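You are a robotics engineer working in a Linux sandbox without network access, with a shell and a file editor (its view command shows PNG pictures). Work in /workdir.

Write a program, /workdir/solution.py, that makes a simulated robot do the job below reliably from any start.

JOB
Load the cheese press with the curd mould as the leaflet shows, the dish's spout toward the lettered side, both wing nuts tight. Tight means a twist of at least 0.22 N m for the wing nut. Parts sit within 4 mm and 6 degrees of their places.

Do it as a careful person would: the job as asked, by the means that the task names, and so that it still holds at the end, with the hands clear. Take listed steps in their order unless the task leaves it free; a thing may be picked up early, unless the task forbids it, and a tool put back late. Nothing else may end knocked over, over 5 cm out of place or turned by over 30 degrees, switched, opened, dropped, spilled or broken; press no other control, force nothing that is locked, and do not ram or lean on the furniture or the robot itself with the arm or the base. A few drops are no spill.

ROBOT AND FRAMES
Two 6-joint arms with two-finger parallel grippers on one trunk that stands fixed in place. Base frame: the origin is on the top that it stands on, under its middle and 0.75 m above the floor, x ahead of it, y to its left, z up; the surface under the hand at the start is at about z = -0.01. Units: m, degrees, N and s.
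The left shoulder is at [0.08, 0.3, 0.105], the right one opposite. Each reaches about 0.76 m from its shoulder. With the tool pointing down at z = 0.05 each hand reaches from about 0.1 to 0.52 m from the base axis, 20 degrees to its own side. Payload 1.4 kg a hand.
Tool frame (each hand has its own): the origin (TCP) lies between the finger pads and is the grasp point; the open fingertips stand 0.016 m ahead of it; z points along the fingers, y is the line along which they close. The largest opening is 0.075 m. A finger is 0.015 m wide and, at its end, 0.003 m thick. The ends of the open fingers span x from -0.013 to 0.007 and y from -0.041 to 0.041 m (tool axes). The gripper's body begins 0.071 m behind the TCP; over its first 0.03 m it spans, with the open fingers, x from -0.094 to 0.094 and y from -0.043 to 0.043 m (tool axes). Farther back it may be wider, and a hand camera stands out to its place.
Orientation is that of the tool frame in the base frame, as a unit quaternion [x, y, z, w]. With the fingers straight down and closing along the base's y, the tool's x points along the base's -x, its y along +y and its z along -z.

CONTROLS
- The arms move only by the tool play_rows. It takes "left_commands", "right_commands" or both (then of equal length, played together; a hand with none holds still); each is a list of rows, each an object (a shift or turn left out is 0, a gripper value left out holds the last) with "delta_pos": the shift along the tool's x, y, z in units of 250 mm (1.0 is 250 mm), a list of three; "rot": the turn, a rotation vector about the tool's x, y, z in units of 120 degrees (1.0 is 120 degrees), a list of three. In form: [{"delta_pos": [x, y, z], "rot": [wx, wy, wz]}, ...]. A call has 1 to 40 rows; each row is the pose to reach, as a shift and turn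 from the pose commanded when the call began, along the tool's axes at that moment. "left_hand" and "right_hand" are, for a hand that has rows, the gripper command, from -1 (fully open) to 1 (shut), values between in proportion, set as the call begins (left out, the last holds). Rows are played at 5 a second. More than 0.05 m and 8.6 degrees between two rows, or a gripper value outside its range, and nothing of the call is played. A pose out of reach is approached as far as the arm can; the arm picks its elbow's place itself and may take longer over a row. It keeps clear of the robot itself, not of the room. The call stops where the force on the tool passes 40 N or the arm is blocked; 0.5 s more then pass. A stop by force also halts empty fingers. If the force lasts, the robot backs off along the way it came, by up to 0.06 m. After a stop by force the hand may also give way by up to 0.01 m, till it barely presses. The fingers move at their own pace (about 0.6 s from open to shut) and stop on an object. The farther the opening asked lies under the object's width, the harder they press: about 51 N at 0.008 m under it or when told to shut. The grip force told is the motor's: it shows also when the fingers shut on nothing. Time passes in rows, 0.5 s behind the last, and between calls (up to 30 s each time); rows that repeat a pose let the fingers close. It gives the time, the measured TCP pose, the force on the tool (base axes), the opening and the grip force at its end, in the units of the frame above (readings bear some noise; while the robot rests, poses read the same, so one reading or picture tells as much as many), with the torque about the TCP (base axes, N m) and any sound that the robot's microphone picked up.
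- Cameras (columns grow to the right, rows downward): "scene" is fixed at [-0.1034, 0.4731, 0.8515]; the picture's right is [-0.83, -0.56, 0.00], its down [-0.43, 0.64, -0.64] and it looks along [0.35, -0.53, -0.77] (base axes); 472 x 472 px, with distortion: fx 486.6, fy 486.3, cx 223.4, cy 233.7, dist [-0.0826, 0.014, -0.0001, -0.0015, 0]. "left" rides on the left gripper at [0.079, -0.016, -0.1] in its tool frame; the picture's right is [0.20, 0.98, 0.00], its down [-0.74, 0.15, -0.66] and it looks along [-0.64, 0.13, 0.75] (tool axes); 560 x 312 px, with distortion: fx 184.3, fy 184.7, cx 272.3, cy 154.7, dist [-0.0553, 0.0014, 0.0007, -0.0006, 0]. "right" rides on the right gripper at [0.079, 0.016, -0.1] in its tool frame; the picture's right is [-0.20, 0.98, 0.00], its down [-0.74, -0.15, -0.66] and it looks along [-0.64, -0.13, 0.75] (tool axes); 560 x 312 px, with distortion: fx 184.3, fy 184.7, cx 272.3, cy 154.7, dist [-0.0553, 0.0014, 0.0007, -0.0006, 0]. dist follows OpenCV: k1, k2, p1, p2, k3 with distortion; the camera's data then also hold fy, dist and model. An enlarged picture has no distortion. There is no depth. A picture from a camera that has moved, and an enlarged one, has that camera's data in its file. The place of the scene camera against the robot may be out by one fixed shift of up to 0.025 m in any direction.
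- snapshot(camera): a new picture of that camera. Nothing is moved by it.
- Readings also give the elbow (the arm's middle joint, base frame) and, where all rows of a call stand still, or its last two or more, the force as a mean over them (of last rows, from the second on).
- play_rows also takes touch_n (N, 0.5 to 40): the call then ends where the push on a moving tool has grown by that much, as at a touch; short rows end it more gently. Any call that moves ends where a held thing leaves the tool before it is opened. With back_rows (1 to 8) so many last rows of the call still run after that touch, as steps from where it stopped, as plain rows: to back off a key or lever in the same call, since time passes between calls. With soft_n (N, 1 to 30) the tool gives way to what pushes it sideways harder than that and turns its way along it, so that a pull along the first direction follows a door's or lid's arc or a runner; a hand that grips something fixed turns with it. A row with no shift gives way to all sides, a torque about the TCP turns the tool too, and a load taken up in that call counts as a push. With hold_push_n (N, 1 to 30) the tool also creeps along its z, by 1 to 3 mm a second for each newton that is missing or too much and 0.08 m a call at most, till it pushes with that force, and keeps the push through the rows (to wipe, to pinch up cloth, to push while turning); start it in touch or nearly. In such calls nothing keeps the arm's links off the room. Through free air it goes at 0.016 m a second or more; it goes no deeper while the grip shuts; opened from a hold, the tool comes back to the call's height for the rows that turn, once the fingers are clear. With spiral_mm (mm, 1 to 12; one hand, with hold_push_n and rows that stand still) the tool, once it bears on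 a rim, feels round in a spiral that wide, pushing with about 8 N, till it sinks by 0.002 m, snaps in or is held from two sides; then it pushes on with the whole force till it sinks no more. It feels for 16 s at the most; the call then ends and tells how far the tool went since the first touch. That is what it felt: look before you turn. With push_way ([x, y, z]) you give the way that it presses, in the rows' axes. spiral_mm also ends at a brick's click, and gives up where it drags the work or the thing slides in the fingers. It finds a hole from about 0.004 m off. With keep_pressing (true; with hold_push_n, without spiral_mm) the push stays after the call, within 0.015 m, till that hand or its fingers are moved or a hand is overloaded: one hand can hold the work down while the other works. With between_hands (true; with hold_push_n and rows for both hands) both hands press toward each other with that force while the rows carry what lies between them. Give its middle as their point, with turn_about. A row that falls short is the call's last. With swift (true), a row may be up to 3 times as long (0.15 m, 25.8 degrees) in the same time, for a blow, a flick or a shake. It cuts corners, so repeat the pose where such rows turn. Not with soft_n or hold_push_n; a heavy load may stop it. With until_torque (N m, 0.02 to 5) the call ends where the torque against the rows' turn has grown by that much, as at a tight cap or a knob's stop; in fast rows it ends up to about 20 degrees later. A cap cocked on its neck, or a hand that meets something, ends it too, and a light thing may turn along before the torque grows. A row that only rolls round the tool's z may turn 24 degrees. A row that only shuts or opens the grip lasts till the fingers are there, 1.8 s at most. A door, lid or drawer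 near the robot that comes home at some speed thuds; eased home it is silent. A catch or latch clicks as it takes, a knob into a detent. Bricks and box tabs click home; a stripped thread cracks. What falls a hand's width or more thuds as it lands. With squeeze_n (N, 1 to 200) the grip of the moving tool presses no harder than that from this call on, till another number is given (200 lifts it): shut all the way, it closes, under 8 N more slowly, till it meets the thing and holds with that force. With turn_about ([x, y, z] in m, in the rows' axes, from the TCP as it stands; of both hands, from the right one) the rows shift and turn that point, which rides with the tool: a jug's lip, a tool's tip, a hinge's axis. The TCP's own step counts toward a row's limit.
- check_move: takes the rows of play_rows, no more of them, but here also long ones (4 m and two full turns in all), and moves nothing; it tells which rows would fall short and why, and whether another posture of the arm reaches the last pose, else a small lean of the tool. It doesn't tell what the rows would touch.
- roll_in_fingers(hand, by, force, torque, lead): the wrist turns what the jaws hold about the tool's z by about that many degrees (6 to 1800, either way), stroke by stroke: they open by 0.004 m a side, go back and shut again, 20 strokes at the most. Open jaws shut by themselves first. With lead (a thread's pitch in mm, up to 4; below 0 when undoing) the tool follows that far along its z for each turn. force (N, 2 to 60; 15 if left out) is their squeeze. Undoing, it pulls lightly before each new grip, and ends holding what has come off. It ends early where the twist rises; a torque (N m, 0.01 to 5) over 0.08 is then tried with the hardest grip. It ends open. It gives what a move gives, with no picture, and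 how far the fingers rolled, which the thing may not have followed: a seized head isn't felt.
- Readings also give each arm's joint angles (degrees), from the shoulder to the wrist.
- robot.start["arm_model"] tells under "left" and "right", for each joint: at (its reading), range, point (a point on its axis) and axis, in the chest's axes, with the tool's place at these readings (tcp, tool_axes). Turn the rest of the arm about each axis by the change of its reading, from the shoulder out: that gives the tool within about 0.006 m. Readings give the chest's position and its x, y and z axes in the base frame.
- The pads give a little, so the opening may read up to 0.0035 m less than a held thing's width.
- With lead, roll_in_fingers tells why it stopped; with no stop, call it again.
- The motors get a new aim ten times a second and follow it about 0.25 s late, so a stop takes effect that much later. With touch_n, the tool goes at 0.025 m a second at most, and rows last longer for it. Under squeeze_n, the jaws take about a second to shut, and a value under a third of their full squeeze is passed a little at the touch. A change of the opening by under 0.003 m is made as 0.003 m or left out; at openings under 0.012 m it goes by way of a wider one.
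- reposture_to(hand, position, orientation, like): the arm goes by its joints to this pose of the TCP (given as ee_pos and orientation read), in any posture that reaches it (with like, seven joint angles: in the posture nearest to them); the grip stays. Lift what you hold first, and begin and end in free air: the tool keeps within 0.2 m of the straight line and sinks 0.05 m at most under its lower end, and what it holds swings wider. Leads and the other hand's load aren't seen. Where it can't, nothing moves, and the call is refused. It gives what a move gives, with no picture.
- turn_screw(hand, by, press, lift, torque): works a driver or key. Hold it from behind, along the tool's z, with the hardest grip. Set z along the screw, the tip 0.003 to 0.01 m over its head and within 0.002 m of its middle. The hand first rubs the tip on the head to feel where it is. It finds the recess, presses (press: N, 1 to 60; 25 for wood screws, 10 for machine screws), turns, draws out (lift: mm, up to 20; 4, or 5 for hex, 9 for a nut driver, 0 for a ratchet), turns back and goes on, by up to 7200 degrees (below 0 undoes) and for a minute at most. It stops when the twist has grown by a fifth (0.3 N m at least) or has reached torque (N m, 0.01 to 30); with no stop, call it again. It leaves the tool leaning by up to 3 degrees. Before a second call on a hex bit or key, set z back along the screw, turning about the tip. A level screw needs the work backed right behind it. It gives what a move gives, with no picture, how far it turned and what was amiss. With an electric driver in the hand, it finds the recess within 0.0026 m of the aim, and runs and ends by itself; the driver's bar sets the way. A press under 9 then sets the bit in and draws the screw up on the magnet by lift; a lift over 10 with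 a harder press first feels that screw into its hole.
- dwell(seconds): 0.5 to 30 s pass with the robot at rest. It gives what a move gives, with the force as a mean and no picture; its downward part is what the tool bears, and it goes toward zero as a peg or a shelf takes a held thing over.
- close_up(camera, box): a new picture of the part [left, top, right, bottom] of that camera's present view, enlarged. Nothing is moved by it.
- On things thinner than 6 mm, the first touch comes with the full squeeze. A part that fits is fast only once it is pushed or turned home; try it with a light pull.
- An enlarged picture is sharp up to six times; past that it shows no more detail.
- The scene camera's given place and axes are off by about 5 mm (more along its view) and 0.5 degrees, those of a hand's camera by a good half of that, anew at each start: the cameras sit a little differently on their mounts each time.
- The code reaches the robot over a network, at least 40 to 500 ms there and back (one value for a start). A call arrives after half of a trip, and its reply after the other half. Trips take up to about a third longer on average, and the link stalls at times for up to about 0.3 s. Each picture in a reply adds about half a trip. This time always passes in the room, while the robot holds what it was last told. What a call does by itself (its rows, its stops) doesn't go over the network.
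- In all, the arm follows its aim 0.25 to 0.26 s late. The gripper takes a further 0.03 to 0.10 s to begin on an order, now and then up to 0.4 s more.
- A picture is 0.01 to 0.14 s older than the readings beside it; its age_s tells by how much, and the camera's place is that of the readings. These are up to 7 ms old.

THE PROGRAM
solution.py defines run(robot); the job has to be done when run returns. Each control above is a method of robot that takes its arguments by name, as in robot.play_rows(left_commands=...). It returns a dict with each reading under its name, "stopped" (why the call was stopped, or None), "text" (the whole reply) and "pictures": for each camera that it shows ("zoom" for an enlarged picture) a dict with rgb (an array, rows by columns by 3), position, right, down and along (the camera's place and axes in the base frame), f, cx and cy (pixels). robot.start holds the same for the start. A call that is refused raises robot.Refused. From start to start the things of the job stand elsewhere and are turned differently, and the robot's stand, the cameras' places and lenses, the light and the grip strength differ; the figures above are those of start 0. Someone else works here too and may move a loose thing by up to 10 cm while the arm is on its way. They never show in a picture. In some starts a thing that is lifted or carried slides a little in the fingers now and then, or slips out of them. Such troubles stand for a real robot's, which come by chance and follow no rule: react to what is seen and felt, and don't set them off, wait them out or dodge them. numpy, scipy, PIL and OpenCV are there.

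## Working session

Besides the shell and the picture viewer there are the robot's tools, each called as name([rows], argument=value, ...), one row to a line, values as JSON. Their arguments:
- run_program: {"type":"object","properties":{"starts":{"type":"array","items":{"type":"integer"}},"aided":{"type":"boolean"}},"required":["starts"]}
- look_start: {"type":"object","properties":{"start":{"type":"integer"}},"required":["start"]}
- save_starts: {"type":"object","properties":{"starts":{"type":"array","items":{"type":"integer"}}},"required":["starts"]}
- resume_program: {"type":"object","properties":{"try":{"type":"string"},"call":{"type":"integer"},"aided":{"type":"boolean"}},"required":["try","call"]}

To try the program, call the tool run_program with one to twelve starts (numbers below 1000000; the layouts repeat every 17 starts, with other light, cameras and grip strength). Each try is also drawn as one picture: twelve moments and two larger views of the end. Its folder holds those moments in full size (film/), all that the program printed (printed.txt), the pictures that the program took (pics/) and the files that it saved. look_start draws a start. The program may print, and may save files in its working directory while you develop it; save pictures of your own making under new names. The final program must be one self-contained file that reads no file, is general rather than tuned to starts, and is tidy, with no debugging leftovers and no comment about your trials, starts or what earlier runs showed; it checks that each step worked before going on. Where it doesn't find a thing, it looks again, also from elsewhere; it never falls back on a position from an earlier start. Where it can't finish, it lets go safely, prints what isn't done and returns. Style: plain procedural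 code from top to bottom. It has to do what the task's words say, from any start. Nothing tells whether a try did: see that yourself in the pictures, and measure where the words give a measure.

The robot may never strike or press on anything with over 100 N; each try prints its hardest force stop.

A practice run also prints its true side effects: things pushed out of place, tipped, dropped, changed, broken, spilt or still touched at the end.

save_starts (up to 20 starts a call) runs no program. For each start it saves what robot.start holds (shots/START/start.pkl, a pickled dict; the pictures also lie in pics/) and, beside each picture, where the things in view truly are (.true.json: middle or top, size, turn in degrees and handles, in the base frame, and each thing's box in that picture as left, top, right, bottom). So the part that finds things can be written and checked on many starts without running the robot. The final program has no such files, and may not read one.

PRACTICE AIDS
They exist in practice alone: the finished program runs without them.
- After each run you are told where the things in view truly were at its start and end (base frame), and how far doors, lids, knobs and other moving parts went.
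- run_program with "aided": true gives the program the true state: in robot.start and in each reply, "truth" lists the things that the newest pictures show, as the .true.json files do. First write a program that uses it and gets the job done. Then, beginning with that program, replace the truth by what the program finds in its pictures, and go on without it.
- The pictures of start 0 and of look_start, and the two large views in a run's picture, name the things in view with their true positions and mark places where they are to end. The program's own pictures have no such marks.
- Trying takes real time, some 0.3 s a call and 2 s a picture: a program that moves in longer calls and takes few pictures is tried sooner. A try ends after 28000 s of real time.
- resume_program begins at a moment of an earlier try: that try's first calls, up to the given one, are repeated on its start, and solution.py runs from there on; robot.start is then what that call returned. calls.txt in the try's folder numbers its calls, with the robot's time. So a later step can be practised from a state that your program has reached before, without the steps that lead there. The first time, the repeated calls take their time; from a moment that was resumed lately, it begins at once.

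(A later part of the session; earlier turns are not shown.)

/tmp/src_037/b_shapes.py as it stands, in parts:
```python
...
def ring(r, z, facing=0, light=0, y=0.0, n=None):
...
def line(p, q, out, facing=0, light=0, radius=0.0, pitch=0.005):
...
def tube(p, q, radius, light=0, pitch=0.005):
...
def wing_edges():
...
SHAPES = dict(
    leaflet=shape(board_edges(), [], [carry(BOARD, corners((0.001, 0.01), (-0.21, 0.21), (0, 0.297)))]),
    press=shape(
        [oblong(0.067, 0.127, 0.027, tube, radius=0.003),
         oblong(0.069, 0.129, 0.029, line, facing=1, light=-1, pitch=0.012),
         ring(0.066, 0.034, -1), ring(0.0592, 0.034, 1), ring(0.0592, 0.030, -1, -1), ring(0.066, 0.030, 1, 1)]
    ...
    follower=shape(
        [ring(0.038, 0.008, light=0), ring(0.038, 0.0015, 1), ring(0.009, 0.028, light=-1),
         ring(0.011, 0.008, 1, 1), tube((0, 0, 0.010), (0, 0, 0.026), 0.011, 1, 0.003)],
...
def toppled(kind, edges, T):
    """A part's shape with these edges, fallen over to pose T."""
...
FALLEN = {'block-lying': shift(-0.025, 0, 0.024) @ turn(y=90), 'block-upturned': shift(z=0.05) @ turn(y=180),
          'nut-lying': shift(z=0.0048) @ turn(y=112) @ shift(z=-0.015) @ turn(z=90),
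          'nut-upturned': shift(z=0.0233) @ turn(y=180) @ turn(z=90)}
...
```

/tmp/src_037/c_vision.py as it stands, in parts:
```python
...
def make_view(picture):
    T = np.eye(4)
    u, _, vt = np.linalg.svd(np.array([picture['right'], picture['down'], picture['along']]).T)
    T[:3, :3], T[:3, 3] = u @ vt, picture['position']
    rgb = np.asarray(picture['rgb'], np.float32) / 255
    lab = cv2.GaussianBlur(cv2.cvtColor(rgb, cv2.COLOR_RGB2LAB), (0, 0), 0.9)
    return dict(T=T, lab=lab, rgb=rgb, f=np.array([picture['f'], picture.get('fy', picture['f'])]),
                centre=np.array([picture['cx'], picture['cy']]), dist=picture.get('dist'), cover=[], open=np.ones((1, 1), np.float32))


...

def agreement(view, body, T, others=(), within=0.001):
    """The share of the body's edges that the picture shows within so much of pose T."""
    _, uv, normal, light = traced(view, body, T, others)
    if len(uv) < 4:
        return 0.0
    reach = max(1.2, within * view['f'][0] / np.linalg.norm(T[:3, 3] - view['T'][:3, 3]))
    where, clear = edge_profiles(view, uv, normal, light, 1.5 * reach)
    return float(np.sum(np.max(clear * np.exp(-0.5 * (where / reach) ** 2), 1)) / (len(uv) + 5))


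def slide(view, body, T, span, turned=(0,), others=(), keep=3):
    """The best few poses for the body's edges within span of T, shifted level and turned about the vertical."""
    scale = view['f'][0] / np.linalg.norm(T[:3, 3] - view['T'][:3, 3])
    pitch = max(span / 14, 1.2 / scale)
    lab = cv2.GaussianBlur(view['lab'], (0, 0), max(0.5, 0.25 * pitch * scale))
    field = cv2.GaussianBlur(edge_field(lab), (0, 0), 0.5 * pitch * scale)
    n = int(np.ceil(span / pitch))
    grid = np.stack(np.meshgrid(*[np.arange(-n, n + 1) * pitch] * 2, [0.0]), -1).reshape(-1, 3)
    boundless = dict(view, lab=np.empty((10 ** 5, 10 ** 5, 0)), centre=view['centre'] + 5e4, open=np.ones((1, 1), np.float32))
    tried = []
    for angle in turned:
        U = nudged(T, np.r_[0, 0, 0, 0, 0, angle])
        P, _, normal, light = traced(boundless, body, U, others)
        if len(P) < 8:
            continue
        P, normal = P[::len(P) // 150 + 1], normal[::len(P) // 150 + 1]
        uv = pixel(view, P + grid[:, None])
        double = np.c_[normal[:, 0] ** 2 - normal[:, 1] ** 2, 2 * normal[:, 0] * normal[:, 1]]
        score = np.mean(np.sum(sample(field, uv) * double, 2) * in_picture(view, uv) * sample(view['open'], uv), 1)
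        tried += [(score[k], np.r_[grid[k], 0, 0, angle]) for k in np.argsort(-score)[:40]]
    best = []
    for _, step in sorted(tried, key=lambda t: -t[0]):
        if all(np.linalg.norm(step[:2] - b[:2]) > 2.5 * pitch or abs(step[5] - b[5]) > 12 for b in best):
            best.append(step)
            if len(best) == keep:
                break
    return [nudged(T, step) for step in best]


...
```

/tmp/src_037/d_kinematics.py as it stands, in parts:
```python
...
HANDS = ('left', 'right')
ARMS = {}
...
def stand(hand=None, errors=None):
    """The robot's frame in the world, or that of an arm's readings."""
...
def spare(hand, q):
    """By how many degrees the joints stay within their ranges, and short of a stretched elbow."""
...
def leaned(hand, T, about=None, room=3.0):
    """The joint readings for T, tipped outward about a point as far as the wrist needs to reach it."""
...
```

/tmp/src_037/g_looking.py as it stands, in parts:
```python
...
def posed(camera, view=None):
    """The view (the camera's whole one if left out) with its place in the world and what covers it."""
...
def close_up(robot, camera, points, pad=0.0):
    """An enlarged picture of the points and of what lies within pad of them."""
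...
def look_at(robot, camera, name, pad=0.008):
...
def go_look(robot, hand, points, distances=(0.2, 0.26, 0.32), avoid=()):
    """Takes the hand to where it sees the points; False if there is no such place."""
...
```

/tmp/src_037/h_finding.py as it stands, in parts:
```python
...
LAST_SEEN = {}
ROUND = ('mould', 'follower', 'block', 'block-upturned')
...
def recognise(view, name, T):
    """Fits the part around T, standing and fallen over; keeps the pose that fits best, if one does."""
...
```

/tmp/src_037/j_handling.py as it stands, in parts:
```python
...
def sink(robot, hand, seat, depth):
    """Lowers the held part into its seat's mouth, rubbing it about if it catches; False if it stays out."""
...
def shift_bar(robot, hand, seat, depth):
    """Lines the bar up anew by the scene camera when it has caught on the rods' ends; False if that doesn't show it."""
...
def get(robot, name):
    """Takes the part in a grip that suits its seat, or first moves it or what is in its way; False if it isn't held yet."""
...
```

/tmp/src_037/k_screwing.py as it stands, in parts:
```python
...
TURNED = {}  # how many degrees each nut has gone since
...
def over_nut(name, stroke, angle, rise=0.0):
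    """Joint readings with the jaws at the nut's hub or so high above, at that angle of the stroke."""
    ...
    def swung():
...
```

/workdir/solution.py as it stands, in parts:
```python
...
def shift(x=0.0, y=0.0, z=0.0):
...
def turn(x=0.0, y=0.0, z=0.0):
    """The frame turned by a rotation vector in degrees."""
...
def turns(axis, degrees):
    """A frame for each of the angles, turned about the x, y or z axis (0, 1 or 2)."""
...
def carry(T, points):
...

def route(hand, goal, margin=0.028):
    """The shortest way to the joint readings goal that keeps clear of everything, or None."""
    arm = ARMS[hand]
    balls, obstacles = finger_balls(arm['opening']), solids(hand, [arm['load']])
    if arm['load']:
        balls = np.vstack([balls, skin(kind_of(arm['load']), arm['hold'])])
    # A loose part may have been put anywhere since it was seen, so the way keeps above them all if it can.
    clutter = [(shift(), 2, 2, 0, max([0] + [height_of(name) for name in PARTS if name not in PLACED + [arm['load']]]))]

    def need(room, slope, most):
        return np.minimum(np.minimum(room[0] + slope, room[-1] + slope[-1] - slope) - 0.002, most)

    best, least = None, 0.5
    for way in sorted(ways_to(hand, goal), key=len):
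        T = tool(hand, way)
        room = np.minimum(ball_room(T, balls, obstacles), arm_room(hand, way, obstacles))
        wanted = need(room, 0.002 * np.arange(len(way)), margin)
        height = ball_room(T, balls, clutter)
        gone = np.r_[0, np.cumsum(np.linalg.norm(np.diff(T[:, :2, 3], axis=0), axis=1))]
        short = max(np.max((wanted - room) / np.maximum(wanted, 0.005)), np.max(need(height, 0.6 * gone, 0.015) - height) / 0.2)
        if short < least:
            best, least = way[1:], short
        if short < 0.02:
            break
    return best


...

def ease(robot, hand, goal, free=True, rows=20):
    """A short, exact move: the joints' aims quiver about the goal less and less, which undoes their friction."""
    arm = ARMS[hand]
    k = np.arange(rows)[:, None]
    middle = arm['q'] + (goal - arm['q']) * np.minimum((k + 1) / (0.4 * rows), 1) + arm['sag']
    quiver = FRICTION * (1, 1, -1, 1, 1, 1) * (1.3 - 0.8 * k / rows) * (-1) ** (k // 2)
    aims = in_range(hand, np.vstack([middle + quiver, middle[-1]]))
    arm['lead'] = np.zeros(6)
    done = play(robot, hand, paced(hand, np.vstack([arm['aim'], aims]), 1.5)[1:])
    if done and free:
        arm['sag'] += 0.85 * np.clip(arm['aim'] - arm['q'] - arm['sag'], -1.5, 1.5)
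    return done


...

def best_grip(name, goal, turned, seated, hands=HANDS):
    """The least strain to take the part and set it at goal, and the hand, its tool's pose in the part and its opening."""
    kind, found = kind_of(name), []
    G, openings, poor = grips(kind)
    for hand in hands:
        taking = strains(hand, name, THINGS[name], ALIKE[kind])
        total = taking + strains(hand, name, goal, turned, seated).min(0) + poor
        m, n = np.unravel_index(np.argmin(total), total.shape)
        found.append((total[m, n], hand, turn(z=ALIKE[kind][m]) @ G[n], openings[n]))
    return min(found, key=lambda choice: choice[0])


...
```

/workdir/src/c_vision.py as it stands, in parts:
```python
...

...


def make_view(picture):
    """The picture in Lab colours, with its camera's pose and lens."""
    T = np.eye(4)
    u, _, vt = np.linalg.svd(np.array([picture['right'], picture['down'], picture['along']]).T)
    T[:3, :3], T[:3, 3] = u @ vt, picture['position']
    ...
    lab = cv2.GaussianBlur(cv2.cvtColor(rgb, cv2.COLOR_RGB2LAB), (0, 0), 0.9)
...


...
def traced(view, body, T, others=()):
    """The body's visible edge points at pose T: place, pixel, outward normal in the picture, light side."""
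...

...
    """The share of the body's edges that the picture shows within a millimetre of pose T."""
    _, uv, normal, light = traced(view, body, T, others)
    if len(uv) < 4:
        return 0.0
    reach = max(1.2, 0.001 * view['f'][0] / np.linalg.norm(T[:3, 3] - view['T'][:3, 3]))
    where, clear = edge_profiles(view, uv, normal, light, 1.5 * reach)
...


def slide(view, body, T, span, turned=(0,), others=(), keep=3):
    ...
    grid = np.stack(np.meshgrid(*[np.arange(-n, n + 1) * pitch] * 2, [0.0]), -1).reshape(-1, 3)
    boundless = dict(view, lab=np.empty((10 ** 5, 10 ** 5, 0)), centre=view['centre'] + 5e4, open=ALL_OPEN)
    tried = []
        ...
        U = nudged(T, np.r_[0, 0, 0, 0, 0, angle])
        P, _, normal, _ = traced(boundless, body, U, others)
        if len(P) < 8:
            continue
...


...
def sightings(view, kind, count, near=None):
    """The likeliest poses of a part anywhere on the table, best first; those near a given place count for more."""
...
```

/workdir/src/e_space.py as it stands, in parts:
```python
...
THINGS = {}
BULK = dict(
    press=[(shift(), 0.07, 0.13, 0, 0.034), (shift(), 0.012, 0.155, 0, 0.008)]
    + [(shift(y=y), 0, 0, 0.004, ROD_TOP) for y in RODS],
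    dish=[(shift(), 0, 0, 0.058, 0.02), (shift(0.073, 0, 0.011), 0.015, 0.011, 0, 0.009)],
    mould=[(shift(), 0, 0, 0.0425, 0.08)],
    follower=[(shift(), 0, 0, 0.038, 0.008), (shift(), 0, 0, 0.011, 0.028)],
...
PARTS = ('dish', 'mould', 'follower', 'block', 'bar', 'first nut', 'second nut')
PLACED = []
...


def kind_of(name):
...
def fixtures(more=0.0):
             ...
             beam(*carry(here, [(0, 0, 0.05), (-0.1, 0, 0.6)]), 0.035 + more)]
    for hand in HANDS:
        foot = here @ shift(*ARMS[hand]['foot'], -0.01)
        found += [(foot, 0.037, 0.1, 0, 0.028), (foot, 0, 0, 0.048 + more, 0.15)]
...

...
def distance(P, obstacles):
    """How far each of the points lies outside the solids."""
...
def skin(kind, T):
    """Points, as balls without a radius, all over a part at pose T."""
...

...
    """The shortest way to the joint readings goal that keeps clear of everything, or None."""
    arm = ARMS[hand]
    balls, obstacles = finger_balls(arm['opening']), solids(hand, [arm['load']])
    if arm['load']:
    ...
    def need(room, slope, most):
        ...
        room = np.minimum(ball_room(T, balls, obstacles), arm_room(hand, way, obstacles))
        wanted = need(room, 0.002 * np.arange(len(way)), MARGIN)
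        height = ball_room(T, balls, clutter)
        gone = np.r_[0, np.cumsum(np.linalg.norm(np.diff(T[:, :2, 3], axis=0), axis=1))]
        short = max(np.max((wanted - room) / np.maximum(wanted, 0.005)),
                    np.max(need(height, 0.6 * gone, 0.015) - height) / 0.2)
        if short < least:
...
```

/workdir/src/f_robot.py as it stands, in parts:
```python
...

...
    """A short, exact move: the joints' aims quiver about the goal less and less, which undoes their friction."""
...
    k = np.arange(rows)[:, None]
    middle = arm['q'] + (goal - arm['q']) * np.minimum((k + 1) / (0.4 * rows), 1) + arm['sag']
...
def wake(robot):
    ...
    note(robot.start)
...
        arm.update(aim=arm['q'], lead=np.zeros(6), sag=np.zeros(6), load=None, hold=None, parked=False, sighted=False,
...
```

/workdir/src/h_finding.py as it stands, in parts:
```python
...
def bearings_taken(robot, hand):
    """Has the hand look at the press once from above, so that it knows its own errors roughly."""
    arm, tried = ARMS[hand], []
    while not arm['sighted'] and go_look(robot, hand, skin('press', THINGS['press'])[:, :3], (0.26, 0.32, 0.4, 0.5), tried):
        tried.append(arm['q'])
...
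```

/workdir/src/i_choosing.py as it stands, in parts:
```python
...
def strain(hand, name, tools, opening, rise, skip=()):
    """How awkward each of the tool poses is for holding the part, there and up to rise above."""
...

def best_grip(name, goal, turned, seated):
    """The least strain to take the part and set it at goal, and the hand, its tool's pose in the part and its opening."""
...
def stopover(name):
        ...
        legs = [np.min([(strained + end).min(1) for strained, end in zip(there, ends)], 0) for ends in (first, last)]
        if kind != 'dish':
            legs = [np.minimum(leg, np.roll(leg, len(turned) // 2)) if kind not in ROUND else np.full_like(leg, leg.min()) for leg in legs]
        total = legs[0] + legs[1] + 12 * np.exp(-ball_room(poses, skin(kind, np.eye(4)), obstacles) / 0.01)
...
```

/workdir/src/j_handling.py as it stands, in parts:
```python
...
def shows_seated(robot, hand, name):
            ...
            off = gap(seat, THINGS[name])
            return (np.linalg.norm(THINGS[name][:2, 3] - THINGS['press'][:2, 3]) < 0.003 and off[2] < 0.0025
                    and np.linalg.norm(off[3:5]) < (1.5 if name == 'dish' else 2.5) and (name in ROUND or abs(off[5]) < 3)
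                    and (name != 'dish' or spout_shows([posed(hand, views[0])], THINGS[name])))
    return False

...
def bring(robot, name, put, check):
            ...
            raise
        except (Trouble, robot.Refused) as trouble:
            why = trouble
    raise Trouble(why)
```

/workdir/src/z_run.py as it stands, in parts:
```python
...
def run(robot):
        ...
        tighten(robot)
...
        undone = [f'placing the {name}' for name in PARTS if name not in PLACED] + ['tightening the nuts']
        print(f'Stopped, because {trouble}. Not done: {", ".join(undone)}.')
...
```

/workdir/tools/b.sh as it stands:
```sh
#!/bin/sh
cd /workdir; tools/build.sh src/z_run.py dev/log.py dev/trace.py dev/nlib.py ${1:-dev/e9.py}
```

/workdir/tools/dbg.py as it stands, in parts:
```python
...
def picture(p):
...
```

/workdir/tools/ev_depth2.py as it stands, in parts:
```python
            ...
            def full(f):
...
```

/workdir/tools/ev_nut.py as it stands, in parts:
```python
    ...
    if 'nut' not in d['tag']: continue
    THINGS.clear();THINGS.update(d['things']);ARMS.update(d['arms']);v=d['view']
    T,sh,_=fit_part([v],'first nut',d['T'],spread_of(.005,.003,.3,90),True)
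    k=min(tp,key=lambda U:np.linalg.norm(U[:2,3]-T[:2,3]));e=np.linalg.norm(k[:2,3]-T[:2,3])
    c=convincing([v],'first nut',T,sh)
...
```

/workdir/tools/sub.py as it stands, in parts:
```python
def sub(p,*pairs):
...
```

```bash
cd /workdir && diff -rq src /tmp/src_037; python3 - <<'E'
import sys;sys.path.insert(0,'tools')
from sub import *
sub('src/c_vision.py',
("""    return dict(T=T, lab=lab, rgb=rgb, f=np.array([picture['f'], picture.get('fy', picture['f'])]),
                centre=np.array([picture['cx'], picture['cy']]), dist=picture.get('dist'), cover=[], open=np.ones((1, 1), np.float32))""",
"""    return dict(T=T, lab=lab, f=np.array([picture['f'], picture.get('fy', picture['f'])]),
                centre=np.array([picture['cx'], picture['cy']]), dist=picture.get('dist'), cover=[], open=ALL_OPEN)"""),
("""def make_view(picture):
""","""ALL_OPEN = np.ones((1, 1), np.float32)  # the mask of a picture in which nothing is blanked out


def make_view(picture):
    \"\"\"The picture in Lab colours, with its camera's pose and lens.\"\"\"
"""),
("def agreement(view, body, T, others=(), within=0.001):","def agreement(view, body, T, others=()):"),
("shows within so much of pose T","shows within a millimetre of pose T"),
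("max(1.2, within * view","max(1.2, 0.001 * view"),
("+ 5e4, open=np.ones((1, 1), np.float32))","+ 5e4, open=ALL_OPEN)"),
("P, _, normal, light = traced(boundless","P, _, normal, _ = traced(boundless"))
sub('src/e_space.py',("def route(hand, goal, margin=0.028):","def route(hand, goal):"),
("np.arange(len(way)), margin)","np.arange(len(way)), MARGIN)"),
("PLACED = []\n","PLACED = []\nMARGIN = 0.028  # the room that is kept on the way from place to place\n"),
("""        short = max(np.max((wanted - room) / np.maximum(wanted, 0.005)), np.max(need(height, 0.6 * gone, 0.015) - height) / 0.2)""",
"""        short = max(np.max((wanted - room) / np.maximum(wanted, 0.005)),
                    np.max(need(height, 0.6 * gone, 0.015) - height) / 0.2)"""))
sub('src/f_robot.py',("def ease(robot, hand, goal, free=True, rows=20):","def ease(robot, hand, goal, free=True):"),
("    arm = ARMS[hand]\n    k = np.arange(rows)","    arm, rows = ARMS[hand], 20\n    k = np.arange(rows)"),
("""    THINGS.clear()
    PLACED.clear()
    for hand, arm in ARMS.items():""","""    for kept in (THINGS, PLACED, LAST_SEEN, TURNED):
        kept.clear()
    for arm in ARMS.values():"""))
sub('src/i_choosing.py',("seated, hands=HANDS):","seated):"),("    for hand in hands:\n","    for hand in HANDS:\n"))
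sub('src/z_run.py',("    except (Trouble, robot.Refused) as trouble:\n        undone","    except Exception as trouble:\n        undone"))
E
grep -n "rgb" src/*.py dev/log.py dev/trace.py dev/nlib.py tools/dbg.py | cut -c1-170; awk 'length>120{print FILENAME":"FNR": "$0}' src/*.py
```

```text
src/c_vision.py:11:    rgb = np.asarray(picture['rgb'], np.float32) / 255
src/c_vision.py:12:    lab = cv2.GaussianBlur(cv2.cvtColor(rgb, cv2.COLOR_RGB2LAB), (0, 0), 0.9)
dev/log.py:8:    VIEWS.append(dict(more,tag=tag,n=NPIC[0],view={k:v for k,v in view.items() if k not in('lab','rgb')},rgb=cv2.imencode('.jpg',(view['rgb']*255).round().as
dev/trace.py:57:    pickle.dump(dict(ARMS=ARMS,ERRORS=ERRORS,THINGS=THINGS,CAMERAS={k:dict(v,lab=v['lab'][...,:0],rgb=None) for k,v in CAMERAS.items()},PLACED=PLACED),ope
tools/dbg.py:10:    c=json.load(open(p.replace('.png','.json')));c['rgb']=cv2.imread(p)[...,::-1].copy();return c
tools/dbg.py:12:    im=np.clip(view['rgb'][...,::-1]*255*gain,0,255).astype(np.uint8)
tools/dbg.py:53:        v=d['view'];im=d.pop('rgb')
tools/dbg.py:56:        v['rgb']=im.astype(np.float32)/255
tools/dbg.py:57:        v['lab']=cv2.GaussianBlur(cv2.cvtColor(v['rgb'],cv2.COLOR_RGB2LAB),(0,0),0.9)
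src/b_shapes.py:65: WING = np.array([(8, 4), (13.8, 4), (21.2, 13), (21.1, 16.5), (19.3, 21.7), (17.3, 23.3), (12.6, 22.8), (8, 13.4)]) / 1000
src/b_shapes.py:93:         [ring(0.0237, 0.050, n=60), ring(0.024, 0.0005, 1, n=60), tube((0, 0, 0.002), (0, 0, 0.048), 0.024, pitch=0.003)],
src/b_shapes.py:96:         [oblong(0.019, 0.120, 0.018, line, light=0, pitch=0.004), oblong(0.019, 0.120, 0.0, line, facing=1, pitch=0.008)]
src/b_shapes.py:132: SHAPES.update({kind: toppled('nut', [ring(0.012, -0.0001, n=32), ring(0.012, 0.002, n=32), ring(0.0042, -0.0001, light=1, n=24)]
src/c_vision.py:205:         best = cv2.GaussianBlur(cv2.morphologyEx(tint, cv2.MORPH_TOPHAT, np.ones((cells, cells), np.uint8)), (0, 0), cells / 5)
src/d_kinematics.py:51:     T = turns(2, -side * q[..., 0]) @ turns(1, slopes[..., 2]) @ turns(0, side * (90 - q[..., 4])) @ turns(2, -side * q[..., 5])
src/e_space.py:89:         result = np.minimum(result, np.hypot(np.maximum(side, 0), np.maximum(end, 0)) + np.minimum(np.maximum(side, end), 0))
src/e_space.py:103:     return np.array([(x, y, -0.077, 0.014) for x in np.linspace(-0.082, -0.005, 5) for y in (-0.031, -0.01, 0.01, 0.031)]
src/e_space.py:117:         points += [carry(frame, np.c_[plan, np.full(len(plan), z)]) for z in np.linspace(0, height, int(height / 0.04) + 2)]
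src/g_looking.py:16:         edges.append(line((0.0045, s * opening / 2, 0.016), (0.0045, s * (opening / 2 + 0.0015), 0.016), (0, 0, 1), light=1))
src/g_looking.py:73:     """A hand camera's enlarged view with the fingers and what they hold blanked out, so that their edges don't mislead."""
src/g_looking.py:128:     guesses = [seed for end in ends for seed in slide(fullest(views[::-1], end, T, others), end, T, 0.01, others=others, keep=1)]
src/g_looking.py:155:     """Joint readings, near the present ones but not near those in avoid, from which the hand's camera sees the points."""
src/g_looking.py:190:     options = [leaned(hand, stand() @ shift(*arm['foot']) @ turn(z=swing * arm['side']) @ shift(reach, 0, 0.23) @ DOWN, room=6)
src/h_finding.py:5: SEARCHED = {'bar': (-3, 0, 3), 'nut': range(0, 180, 15), 'nut-lying': range(0, 360, 6), 'nut-upturned': range(0, 180, 15),
src/h_finding.py:36:         telling, steps = body['edges'][np.abs(body['edges'][:, 3]) > 0.5], [shift(y=y) for y in np.arange(-0.1, 0.1, 0.0015)]
src/h_finding.py:80:     found = [shift(z=level) @ T for T in sightings(dict(view, T=shift(z=-level) @ view['T']), kind, 20, LAST_SEEN.get(name))]
src/h_finding.py:86:     """Searches the camera's whole picture for the parts that aren't known, and looks closely at the likeliest places."""
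src/h_finding.py:93:                 recognise(close_up(robot, camera, skin(kind, T)[:, :3], dict(bar=0.05, dish=0.03).get(kind, 0.02)), name, T)
src/h_finding.py:122:     while not arm['sighted'] and go_look(robot, hand, skin('press', THINGS['press'])[:, :3], (0.26, 0.32, 0.4, 0.5), tried):
src/i_choosing.py:82:     """The least strain to take the part and set it at goal, and the hand, its tool's pose in the part and its opening."""
src/i_choosing.py:118:             total = (strain(hand, name, poses[:, None] @ G, openings[0], 0.03) + taking).min(1) + min(80 - angle, 35) / 4
src/i_choosing.py:136:             legs = [np.minimum(leg, np.roll(leg, len(turned) // 2)) if kind not in ROUND else np.full_like(leg, leg.min()) for leg in legs]
src/j_handling.py:4:     """Fits a resting thing in the hand's pictures, which corrects its pose and the arm's errors; False if it doesn't show."""
src/j_handling.py:46:         seen = [posed(hand, view) for view in views] if views and doubt == 1 else [look_at(robot, hand, name, 0.006 * doubt)]
src/j_handling.py:55:     """Shuts the jaws on the part; False if they have a nut by a wing's faces or its thin flange, from which it would spring."""
src/j_handling.py:70:     return kind_of(arm['load']) == 'nut' and arm['opening'] < 0.03 and abs(carry(arm['hold'], (0, 0, 0.009))[0]) > 0.0035
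src/j_handling.py:203:     """Corrects the arm's errors by a look at the bar, which shows how far away the rod's end is, and then at that end."""
src/j_handling.py:247:     """Rubs the held part lightly round its seat's mouth in a spiral, out one way and in the other, so that it drops in."""
src/j_handling.py:320:         if sink(robot, hand, seat, depth) or name == 'bar' and shift_bar(robot, hand, seat, depth) and sink(robot, hand, seat, depth):
src/j_handling.py:343:                     and np.linalg.norm(off[3:5]) < (1.5 if name == 'dish' else 2.5) and (name in ROUND or abs(off[5]) < 3)
src/j_handling.py:350:     hand = min(HANDS, key=lambda hand: (ARMS[hand]['parked'], np.linalg.norm(ARMS[hand]['foot'] - THINGS['press'][:2, 3])))
src/j_handling.py:364:             if distance(body, [(THINGS[other] @ frame, *sizes) for frame, *sizes in BULK[kind_of(other)]]).min() < 0.006:
src/j_handling.py:370:     """The part to take next, which is a fallen one, one in this one's way or itself; its stopover or None; and the grip."""
src/j_handling.py:386:     """Whether the robot, which keeps its own distance from itself, would bring the tool down to T with room to spare."""
src/j_handling.py:397:     """Takes the part in a grip that suits its seat, or first moves it or what is in its way; False if it isn't held yet."""
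src/k_screwing.py:110:         return [over_nut(name, stroke, angle, rise) for angle in np.linspace(swung(), to, int(abs(to - swung()) / 7.2) + 2)[1:]]
```

```bash
cd /workdir && python3 - <<'E'
import sys;sys.path.insert(0,'tools')
from sub import *
sub('src/b_shapes.py',
("WING = np.array([(8, 4), (13.8, 4), (21.2, 13), (21.1, 16.5), (19.3, 21.7), (17.3, 23.3), (12.6, 22.8), (8, 13.4)]) / 1000",
 "WING = np.array([(8, 4), (13.8, 4), (21.2, 13), (21.1, 16.5),\n                 (19.3, 21.7), (17.3, 23.3), (12.6, 22.8), (8, 13.4)]) / 1000"),
("ring(0.024, 0.0005, 1, n=60), tube(","ring(0.024, 0.0005, 1, n=60),\n         tube("),
("0.018, line, light=0, pitch=0.004)","0.018, line, pitch=0.004)"),
("ring(0.038, 0.008, light=0)","ring(0.038, 0.008)"),
("""SHAPES.update({kind: toppled('nut', [ring(0.012, -0.0001, n=32), ring(0.012, 0.002, n=32), ring(0.0042, -0.0001, light=1, n=24)]
                             + wing_edges(), FALLEN[kind]) for kind in ('nut-lying', 'nut-upturned')})""",
"""FLANGE = [ring(0.012, -0.0001, n=32), ring(0.012, 0.002, n=32), ring(0.0042, -0.0001, light=1, n=24)]
SHAPES.update({kind: toppled('nut', FLANGE + wing_edges(), FALLEN[kind]) for kind in ('nut-lying', 'nut-upturned')})"""))
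sub('src/c_vision.py',
("""        best = cv2.GaussianBlur(cv2.morphologyEx(tint, cv2.MORPH_TOPHAT, np.ones((cells, cells), np.uint8)), (0, 0), cells / 5)""",
"""        specks = cv2.morphologyEx(tint, cv2.MORPH_TOPHAT, np.ones((cells, cells), np.uint8))
        best = cv2.GaussianBlur(specks, (0, 0), cells / 5)"""))
sub('src/d_kinematics.py',
("""slopes[..., 2]) @ turns(0, side * (90 - q[..., 4])) @ turns(2, -side * q[..., 5])""",
"""slopes[..., 2])
    T = T @ turns(0, side * (90 - q[..., 4])) @ turns(2, -side * q[..., 5])"""))
sub('src/e_space.py',
("""        result = np.minimum(result, np.hypot(np.maximum(side, 0), np.maximum(end, 0)) + np.minimum(np.maximum(side, end), 0))""",
"""        outside = np.hypot(np.maximum(side, 0), np.maximum(end, 0))
        result = np.minimum(result, outside + np.minimum(np.maximum(side, end), 0))"""),
("""0.014) for x in np.linspace(-0.082, -0.005, 5) for y""","""0.014) for x in np.linspace(-0.082, -0.005, 5)
                     for y"""),
("""np.full(len(plan), z)]) for z in""","""np.full(len(plan), z)])
                   for z in"""))
sub('src/g_looking.py',
("""        edges.append(line((0.0045, s * opening / 2, 0.016), (0.0045, s * (opening / 2 + 0.0015), 0.016), (0, 0, 1), light=1))""",
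"""        tip = [(0.0045, s * (opening / 2 + y), 0.016) for y in (0, 0.0015)]
        edges.append(line(*tip, (0, 0, 1), light=1))"""),
("A hand camera's enlarged view with the fingers and what they hold blanked out, so that their edges don't mislead.","A hand camera's enlarged view with the fingers and their load blanked out, so that these don't mislead."),
("for end in ends for seed in","for end in ends\n               for seed in"),
("Joint readings, near the present ones but not near those in avoid, from which the hand's camera sees the points.","Joint readings from which the hand's camera sees the points: near the present ones, far from those in avoid."),
("""    options = [leaned(hand, stand() @ shift(*arm['foot']) @ turn(z=swing""","""    foot = stand() @ shift(*arm['foot'])
    options = [leaned(hand, foot @ turn(z=swing"""))
sub('src/h_finding.py',
(""" 'nut-upturned': range(0, 180, 15),
            'block-lying'""","""
            'nut-upturned': range(0, 180, 15), 'block-lying'"""),
("""        telling, steps = body['edges'][np.abs(body['edges'][:, 3]) > 0.5], [shift""","""        telling = body['edges'][np.abs(body['edges'][:, 3]) > 0.5]
        steps = [shift"""),
("""    found = [shift(z=level) @ T for T in sightings(dict(view, T=shift(z=-level) @ view['T']), kind, 20, LAST_SEEN.get(name))]""",
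"""    lowered = dict(view, T=shift(z=-level) @ view['T'])
    found = [shift(z=level) @ T for T in sightings(lowered, kind, 20, LAST_SEEN.get(name))]"""),
("for the parts that aren't known, and looks closely at the likeliest places","for the missing parts, and looks closely at the likeliest places"),
("""                recognise(close_up(robot, camera, skin(kind, T)[:, :3], dict(bar=0.05, dish=0.03).get(kind, 0.02)), name, T)""",
"""                pad = dict(bar=0.05, dish=0.03).get(kind, 0.02)
                recognise(close_up(robot, camera, skin(kind, T)[:, :3], pad), name, T)"""),
("""    arm, tried = ARMS[hand], []
    while not arm['sighted'] and go_look(robot, hand, skin('press', THINGS['press'])[:, :3], (""","""    arm, press, tried = ARMS[hand], skin('press', THINGS['press'])[:, :3], []
    while not arm['sighted'] and go_look(robot, hand, press, ("""))
sub('src/i_choosing.py',
("The least strain to take the part and set it at goal, and the hand, its tool's pose in the part and its opening.","The least strain to take the part and set it at goal; the hand, its tool's pose in the part, its opening."),
("""            total = (strain(hand, name, poses[:, None] @ G, openings[0], 0.03) + taking).min(1) + min(80 - angle, 35) / 4""",
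"""            setting = strain(hand, name, poses[:, None] @ G, openings[0], 0.03)
            total = (taking + setting).min(1) + min(80 - angle, 35) / 4"""),
("""        if kind != 'dish':
            legs = [np.minimum(leg, np.roll(leg, len(turned) // 2)) if kind not in ROUND else np.full_like(leg, leg.min()) for leg in legs]""",
"""        if kind in ROUND:
            legs = [np.full_like(leg, leg.min()) for leg in legs]
        elif kind != 'dish':
            legs = [np.minimum(leg, np.roll(leg, len(turned) // 2)) for leg in legs]"""))
sub('src/j_handling.py',
("Fits a resting thing in the hand's pictures, which corrects its pose and the arm's errors; False if it doesn't show.","Corrects a resting thing's pose and the arm's errors by the hand's pictures; False if it doesn't show."),
("""        seen = [posed(hand, view) for view in views] if views and doubt == 1 else [look_at(robot, hand, name, 0.006 * doubt)]
""","""        if doubt > 1 or not views:
            views = [look_at(robot, hand, name, 0.006 * doubt)]
        seen = [posed(hand, view) for view in views]
"""),
("Shuts the jaws on the part; False if they have a nut by a wing's faces or its thin flange, from which it would spring.","Shuts the jaws on the part; False if they are stopped, or have a nut by a wing's faces or its thin flange."),
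("""    return kind_of(arm['load']) == 'nut' and arm['opening'] < 0.03 and abs(carry(arm['hold'], (0, 0, 0.009))[0]) > 0.0035""",
"""    hub = carry(arm['hold'], (0, 0, 0.009))
    return kind_of(arm['load']) == 'nut' and arm['opening'] < 0.03 and abs(hub[0]) > 0.0035"""),
("Corrects the arm's errors by a look at the bar, which shows how far away the rod's end is, and then at that end.","Corrects the arm's errors by a look at the bar, which shows how far off the rod's end is, then at that end."),
("Rubs the held part lightly round its seat's mouth in a spiral, out one way and in the other, so that it drops in.","Rubs the held part lightly round its seat's mouth in a spiral, out and back, so that it drops in."),
("""        if sink(robot, hand, seat, depth) or name == 'bar' and shift_bar(robot, hand, seat, depth) and sink(robot, hand, seat, depth):""",
"""        sunk = sink(robot, hand, seat, depth)
        if not sunk and name == 'bar' and shift_bar(robot, hand, seat, depth):
            sunk = sink(robot, hand, seat, depth)
        if sunk:"""),
("""            return (np.linalg.norm(THINGS[name][:2, 3] - THINGS['press'][:2, 3]) < 0.003 and off[2] < 0.0025
                    and np.linalg.norm(off[3:5]) < (1.5 if name == 'dish' else 2.5) and (name in ROUND or abs(off[5]) < 3)
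""","""            return (np.linalg.norm(THINGS[name][:2, 3] - THINGS['press'][:2, 3]) < 0.003 and off[2] < 0.0025
                    and np.linalg.norm(off[3:5]) < (1.5 if name == 'dish' else 2.5)
                    and (name in ROUND or abs(off[5]) < 3)
"""),
("""    hand = min(HANDS, key=lambda hand: (ARMS[hand]['parked'], np.linalg.norm(ARMS[hand]['foot'] - THINGS['press'][:2, 3])))""",
"""    middle = THINGS['press'][:2, 3]
    hand = min(HANDS, key=lambda hand: (ARMS[hand]['parked'], np.linalg.norm(ARMS[hand]['foot'] - middle)))"""),
("""            if distance(body, [(THINGS[other] @ frame, *sizes) for frame, *sizes in BULK[kind_of(other)]]).min() < 0.006:""",
"""            bulk = [(THINGS[other] @ frame, *sizes) for frame, *sizes in BULK[kind_of(other)]]
            if distance(body, bulk).min() < 0.006:"""),
("The part to take next, which is a fallen one, one in this one's way or itself; its stopover or None; and the grip.","The part to take next (a fallen one, one in this one's way, or itself), its stopover or None, and the grip."),
("Whether the robot, which keeps its own distance from itself, would bring the tool down to T with room to spare.","Whether the robot, which keeps its distance from itself, would bring the tool down to T with room to spare."),
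("Takes the part in a grip that suits its seat, or first moves it or what is in its way; False if it isn't held yet.","Takes the part in a grip that suits its seat, or first moves it or what is in its way; True once it is held."))
sub('src/k_screwing.py',
("""        return [over_nut(name, stroke, angle, rise) for angle in np.linspace(swung(), to, int(abs(to - swung()) / 7.2) + 2)[1:]]""",
"""        steps = np.linspace(swung(), to, int(abs(to - swung()) / 7.2) + 2)[1:]
        return [over_nut(name, stroke, angle, rise) for angle in steps]"""))
E
cat dev/log.py; grep -n "CAMERAS\[" src/*.py | head -20; tools/build.sh; python3 tools/lint.py; awk 'length>120{print FILENAME":"FNR": "$0}' src/*.py; python3 - <<'E'
import re
s=open('/workdir/solution.py').read()
print([s[m.end():m.end()+90].split('\n')[0] for m in re.finditer(r'\n{4,}',s)])
print([ (len(m.group(1))) for m in re.finditer(r'(\n+)# -----',s)])
E
```

```text
import pickle,time,traceback
np.set_printoptions(precision=4,suppress=True,linewidth=200)
LOGF=open('log.txt','w')
def log(*a): print('[%6.1f]'%NOW.get('time',0),*a,file=LOGF,flush=True)
def mm(g): return (np.asarray(g)*[1e3,1e3,1e3,1,1,1][:len(g)]).round(1)
VIEWS=[]
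def keep(tag,view,**more):
    VIEWS.append(dict(more,tag=tag,n=NPIC[0],view={k:v for k,v in view.items() if k not in('lab','rgb')},rgb=cv2.imencode('.jpg',(view['rgb']*255).round().astype(np.uint8),[cv2.IMWRITE_JPEG_QUALITY,94])[1],things=dict(THINGS),errors=dict(ERRORS),arms=pickle.loads(pickle.dumps(ARMS)),truth=NOW.get('truth')))
NPIC=[0]
def save(): pickle.dump(VIEWS,open('views.pkl','wb'))
src/g_looking.py:27:        CAMERAS[camera] = make_view(picture)
src/g_looking.py:29:        view = dict(CAMERAS[hand], T=inv(links(hand, arm['q'])[1]) @ CAMERAS[hand]['T'])
src/g_looking.py:41:    view = dict(view or CAMERAS[camera], camera=camera)
src/g_looking.py:43:        return dict(view, T=CAMERAS['scene']['T'], cover=screens(fixtures() + arm_beams('left') + arm_beams('right')))
src/g_looking.py:195:    return min(options, key=lambda q: worth @ covered(screens(arm_beams(hand, q)), CAMERAS['scene']['T'][:3, 3], table)
src/h_finding.py:106:            CAMERAS['scene']['T'] = shift(z=-fit[2, 3]) @ CAMERAS['scene']['T']
src/h_finding.py:143:    close = HANDS[int(CAMERAS['scene']['T'][1, 3] < 0)]
src/j_handling.py:186:    view = dict(CAMERAS[hand], T=T @ arm['mount'])
unused run
lines 2249 long []
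['        print(f\'Stopped, because {trouble}. Not done: {", ".join(undone)}.\')']
[]
[2, 3, 3, 3, 3, 3, 3, 3, 3, 1, 3, 3, 3]
```

```bash
cd /workdir && sed -i '1s/^/\n\n/' src/j_handling.py && cat >> dev/log.py <<'E'
_make_view=make_view
def make_view(p): return dict(_make_view(p),rgb=np.asarray(p['rgb'],np.float32)/255)
E
tools/build.sh; python3 tools/lint.py; python3 -c "
import re
s=open('/workdir/solution.py').read();print([ (len(m.group(1))) for m in re.finditer(r'(\n+)# -----',s)])
import solution;print('imports')"; rm -rf __pycache__; cp solution.py /tmp/final_v1.py; md5sum solution.py
```

```text
unused run
lines 2251 long []
['        print(f\'Stopped, because {trouble}. Not done: {", ".join(undone)}.\')']
[2, 3, 3, 3, 3, 3, 3, 3, 3, 3, 3, 3, 3]
imports
6bc3b8927ee1778f8fb3ba898ab40fe1  solution.py
```

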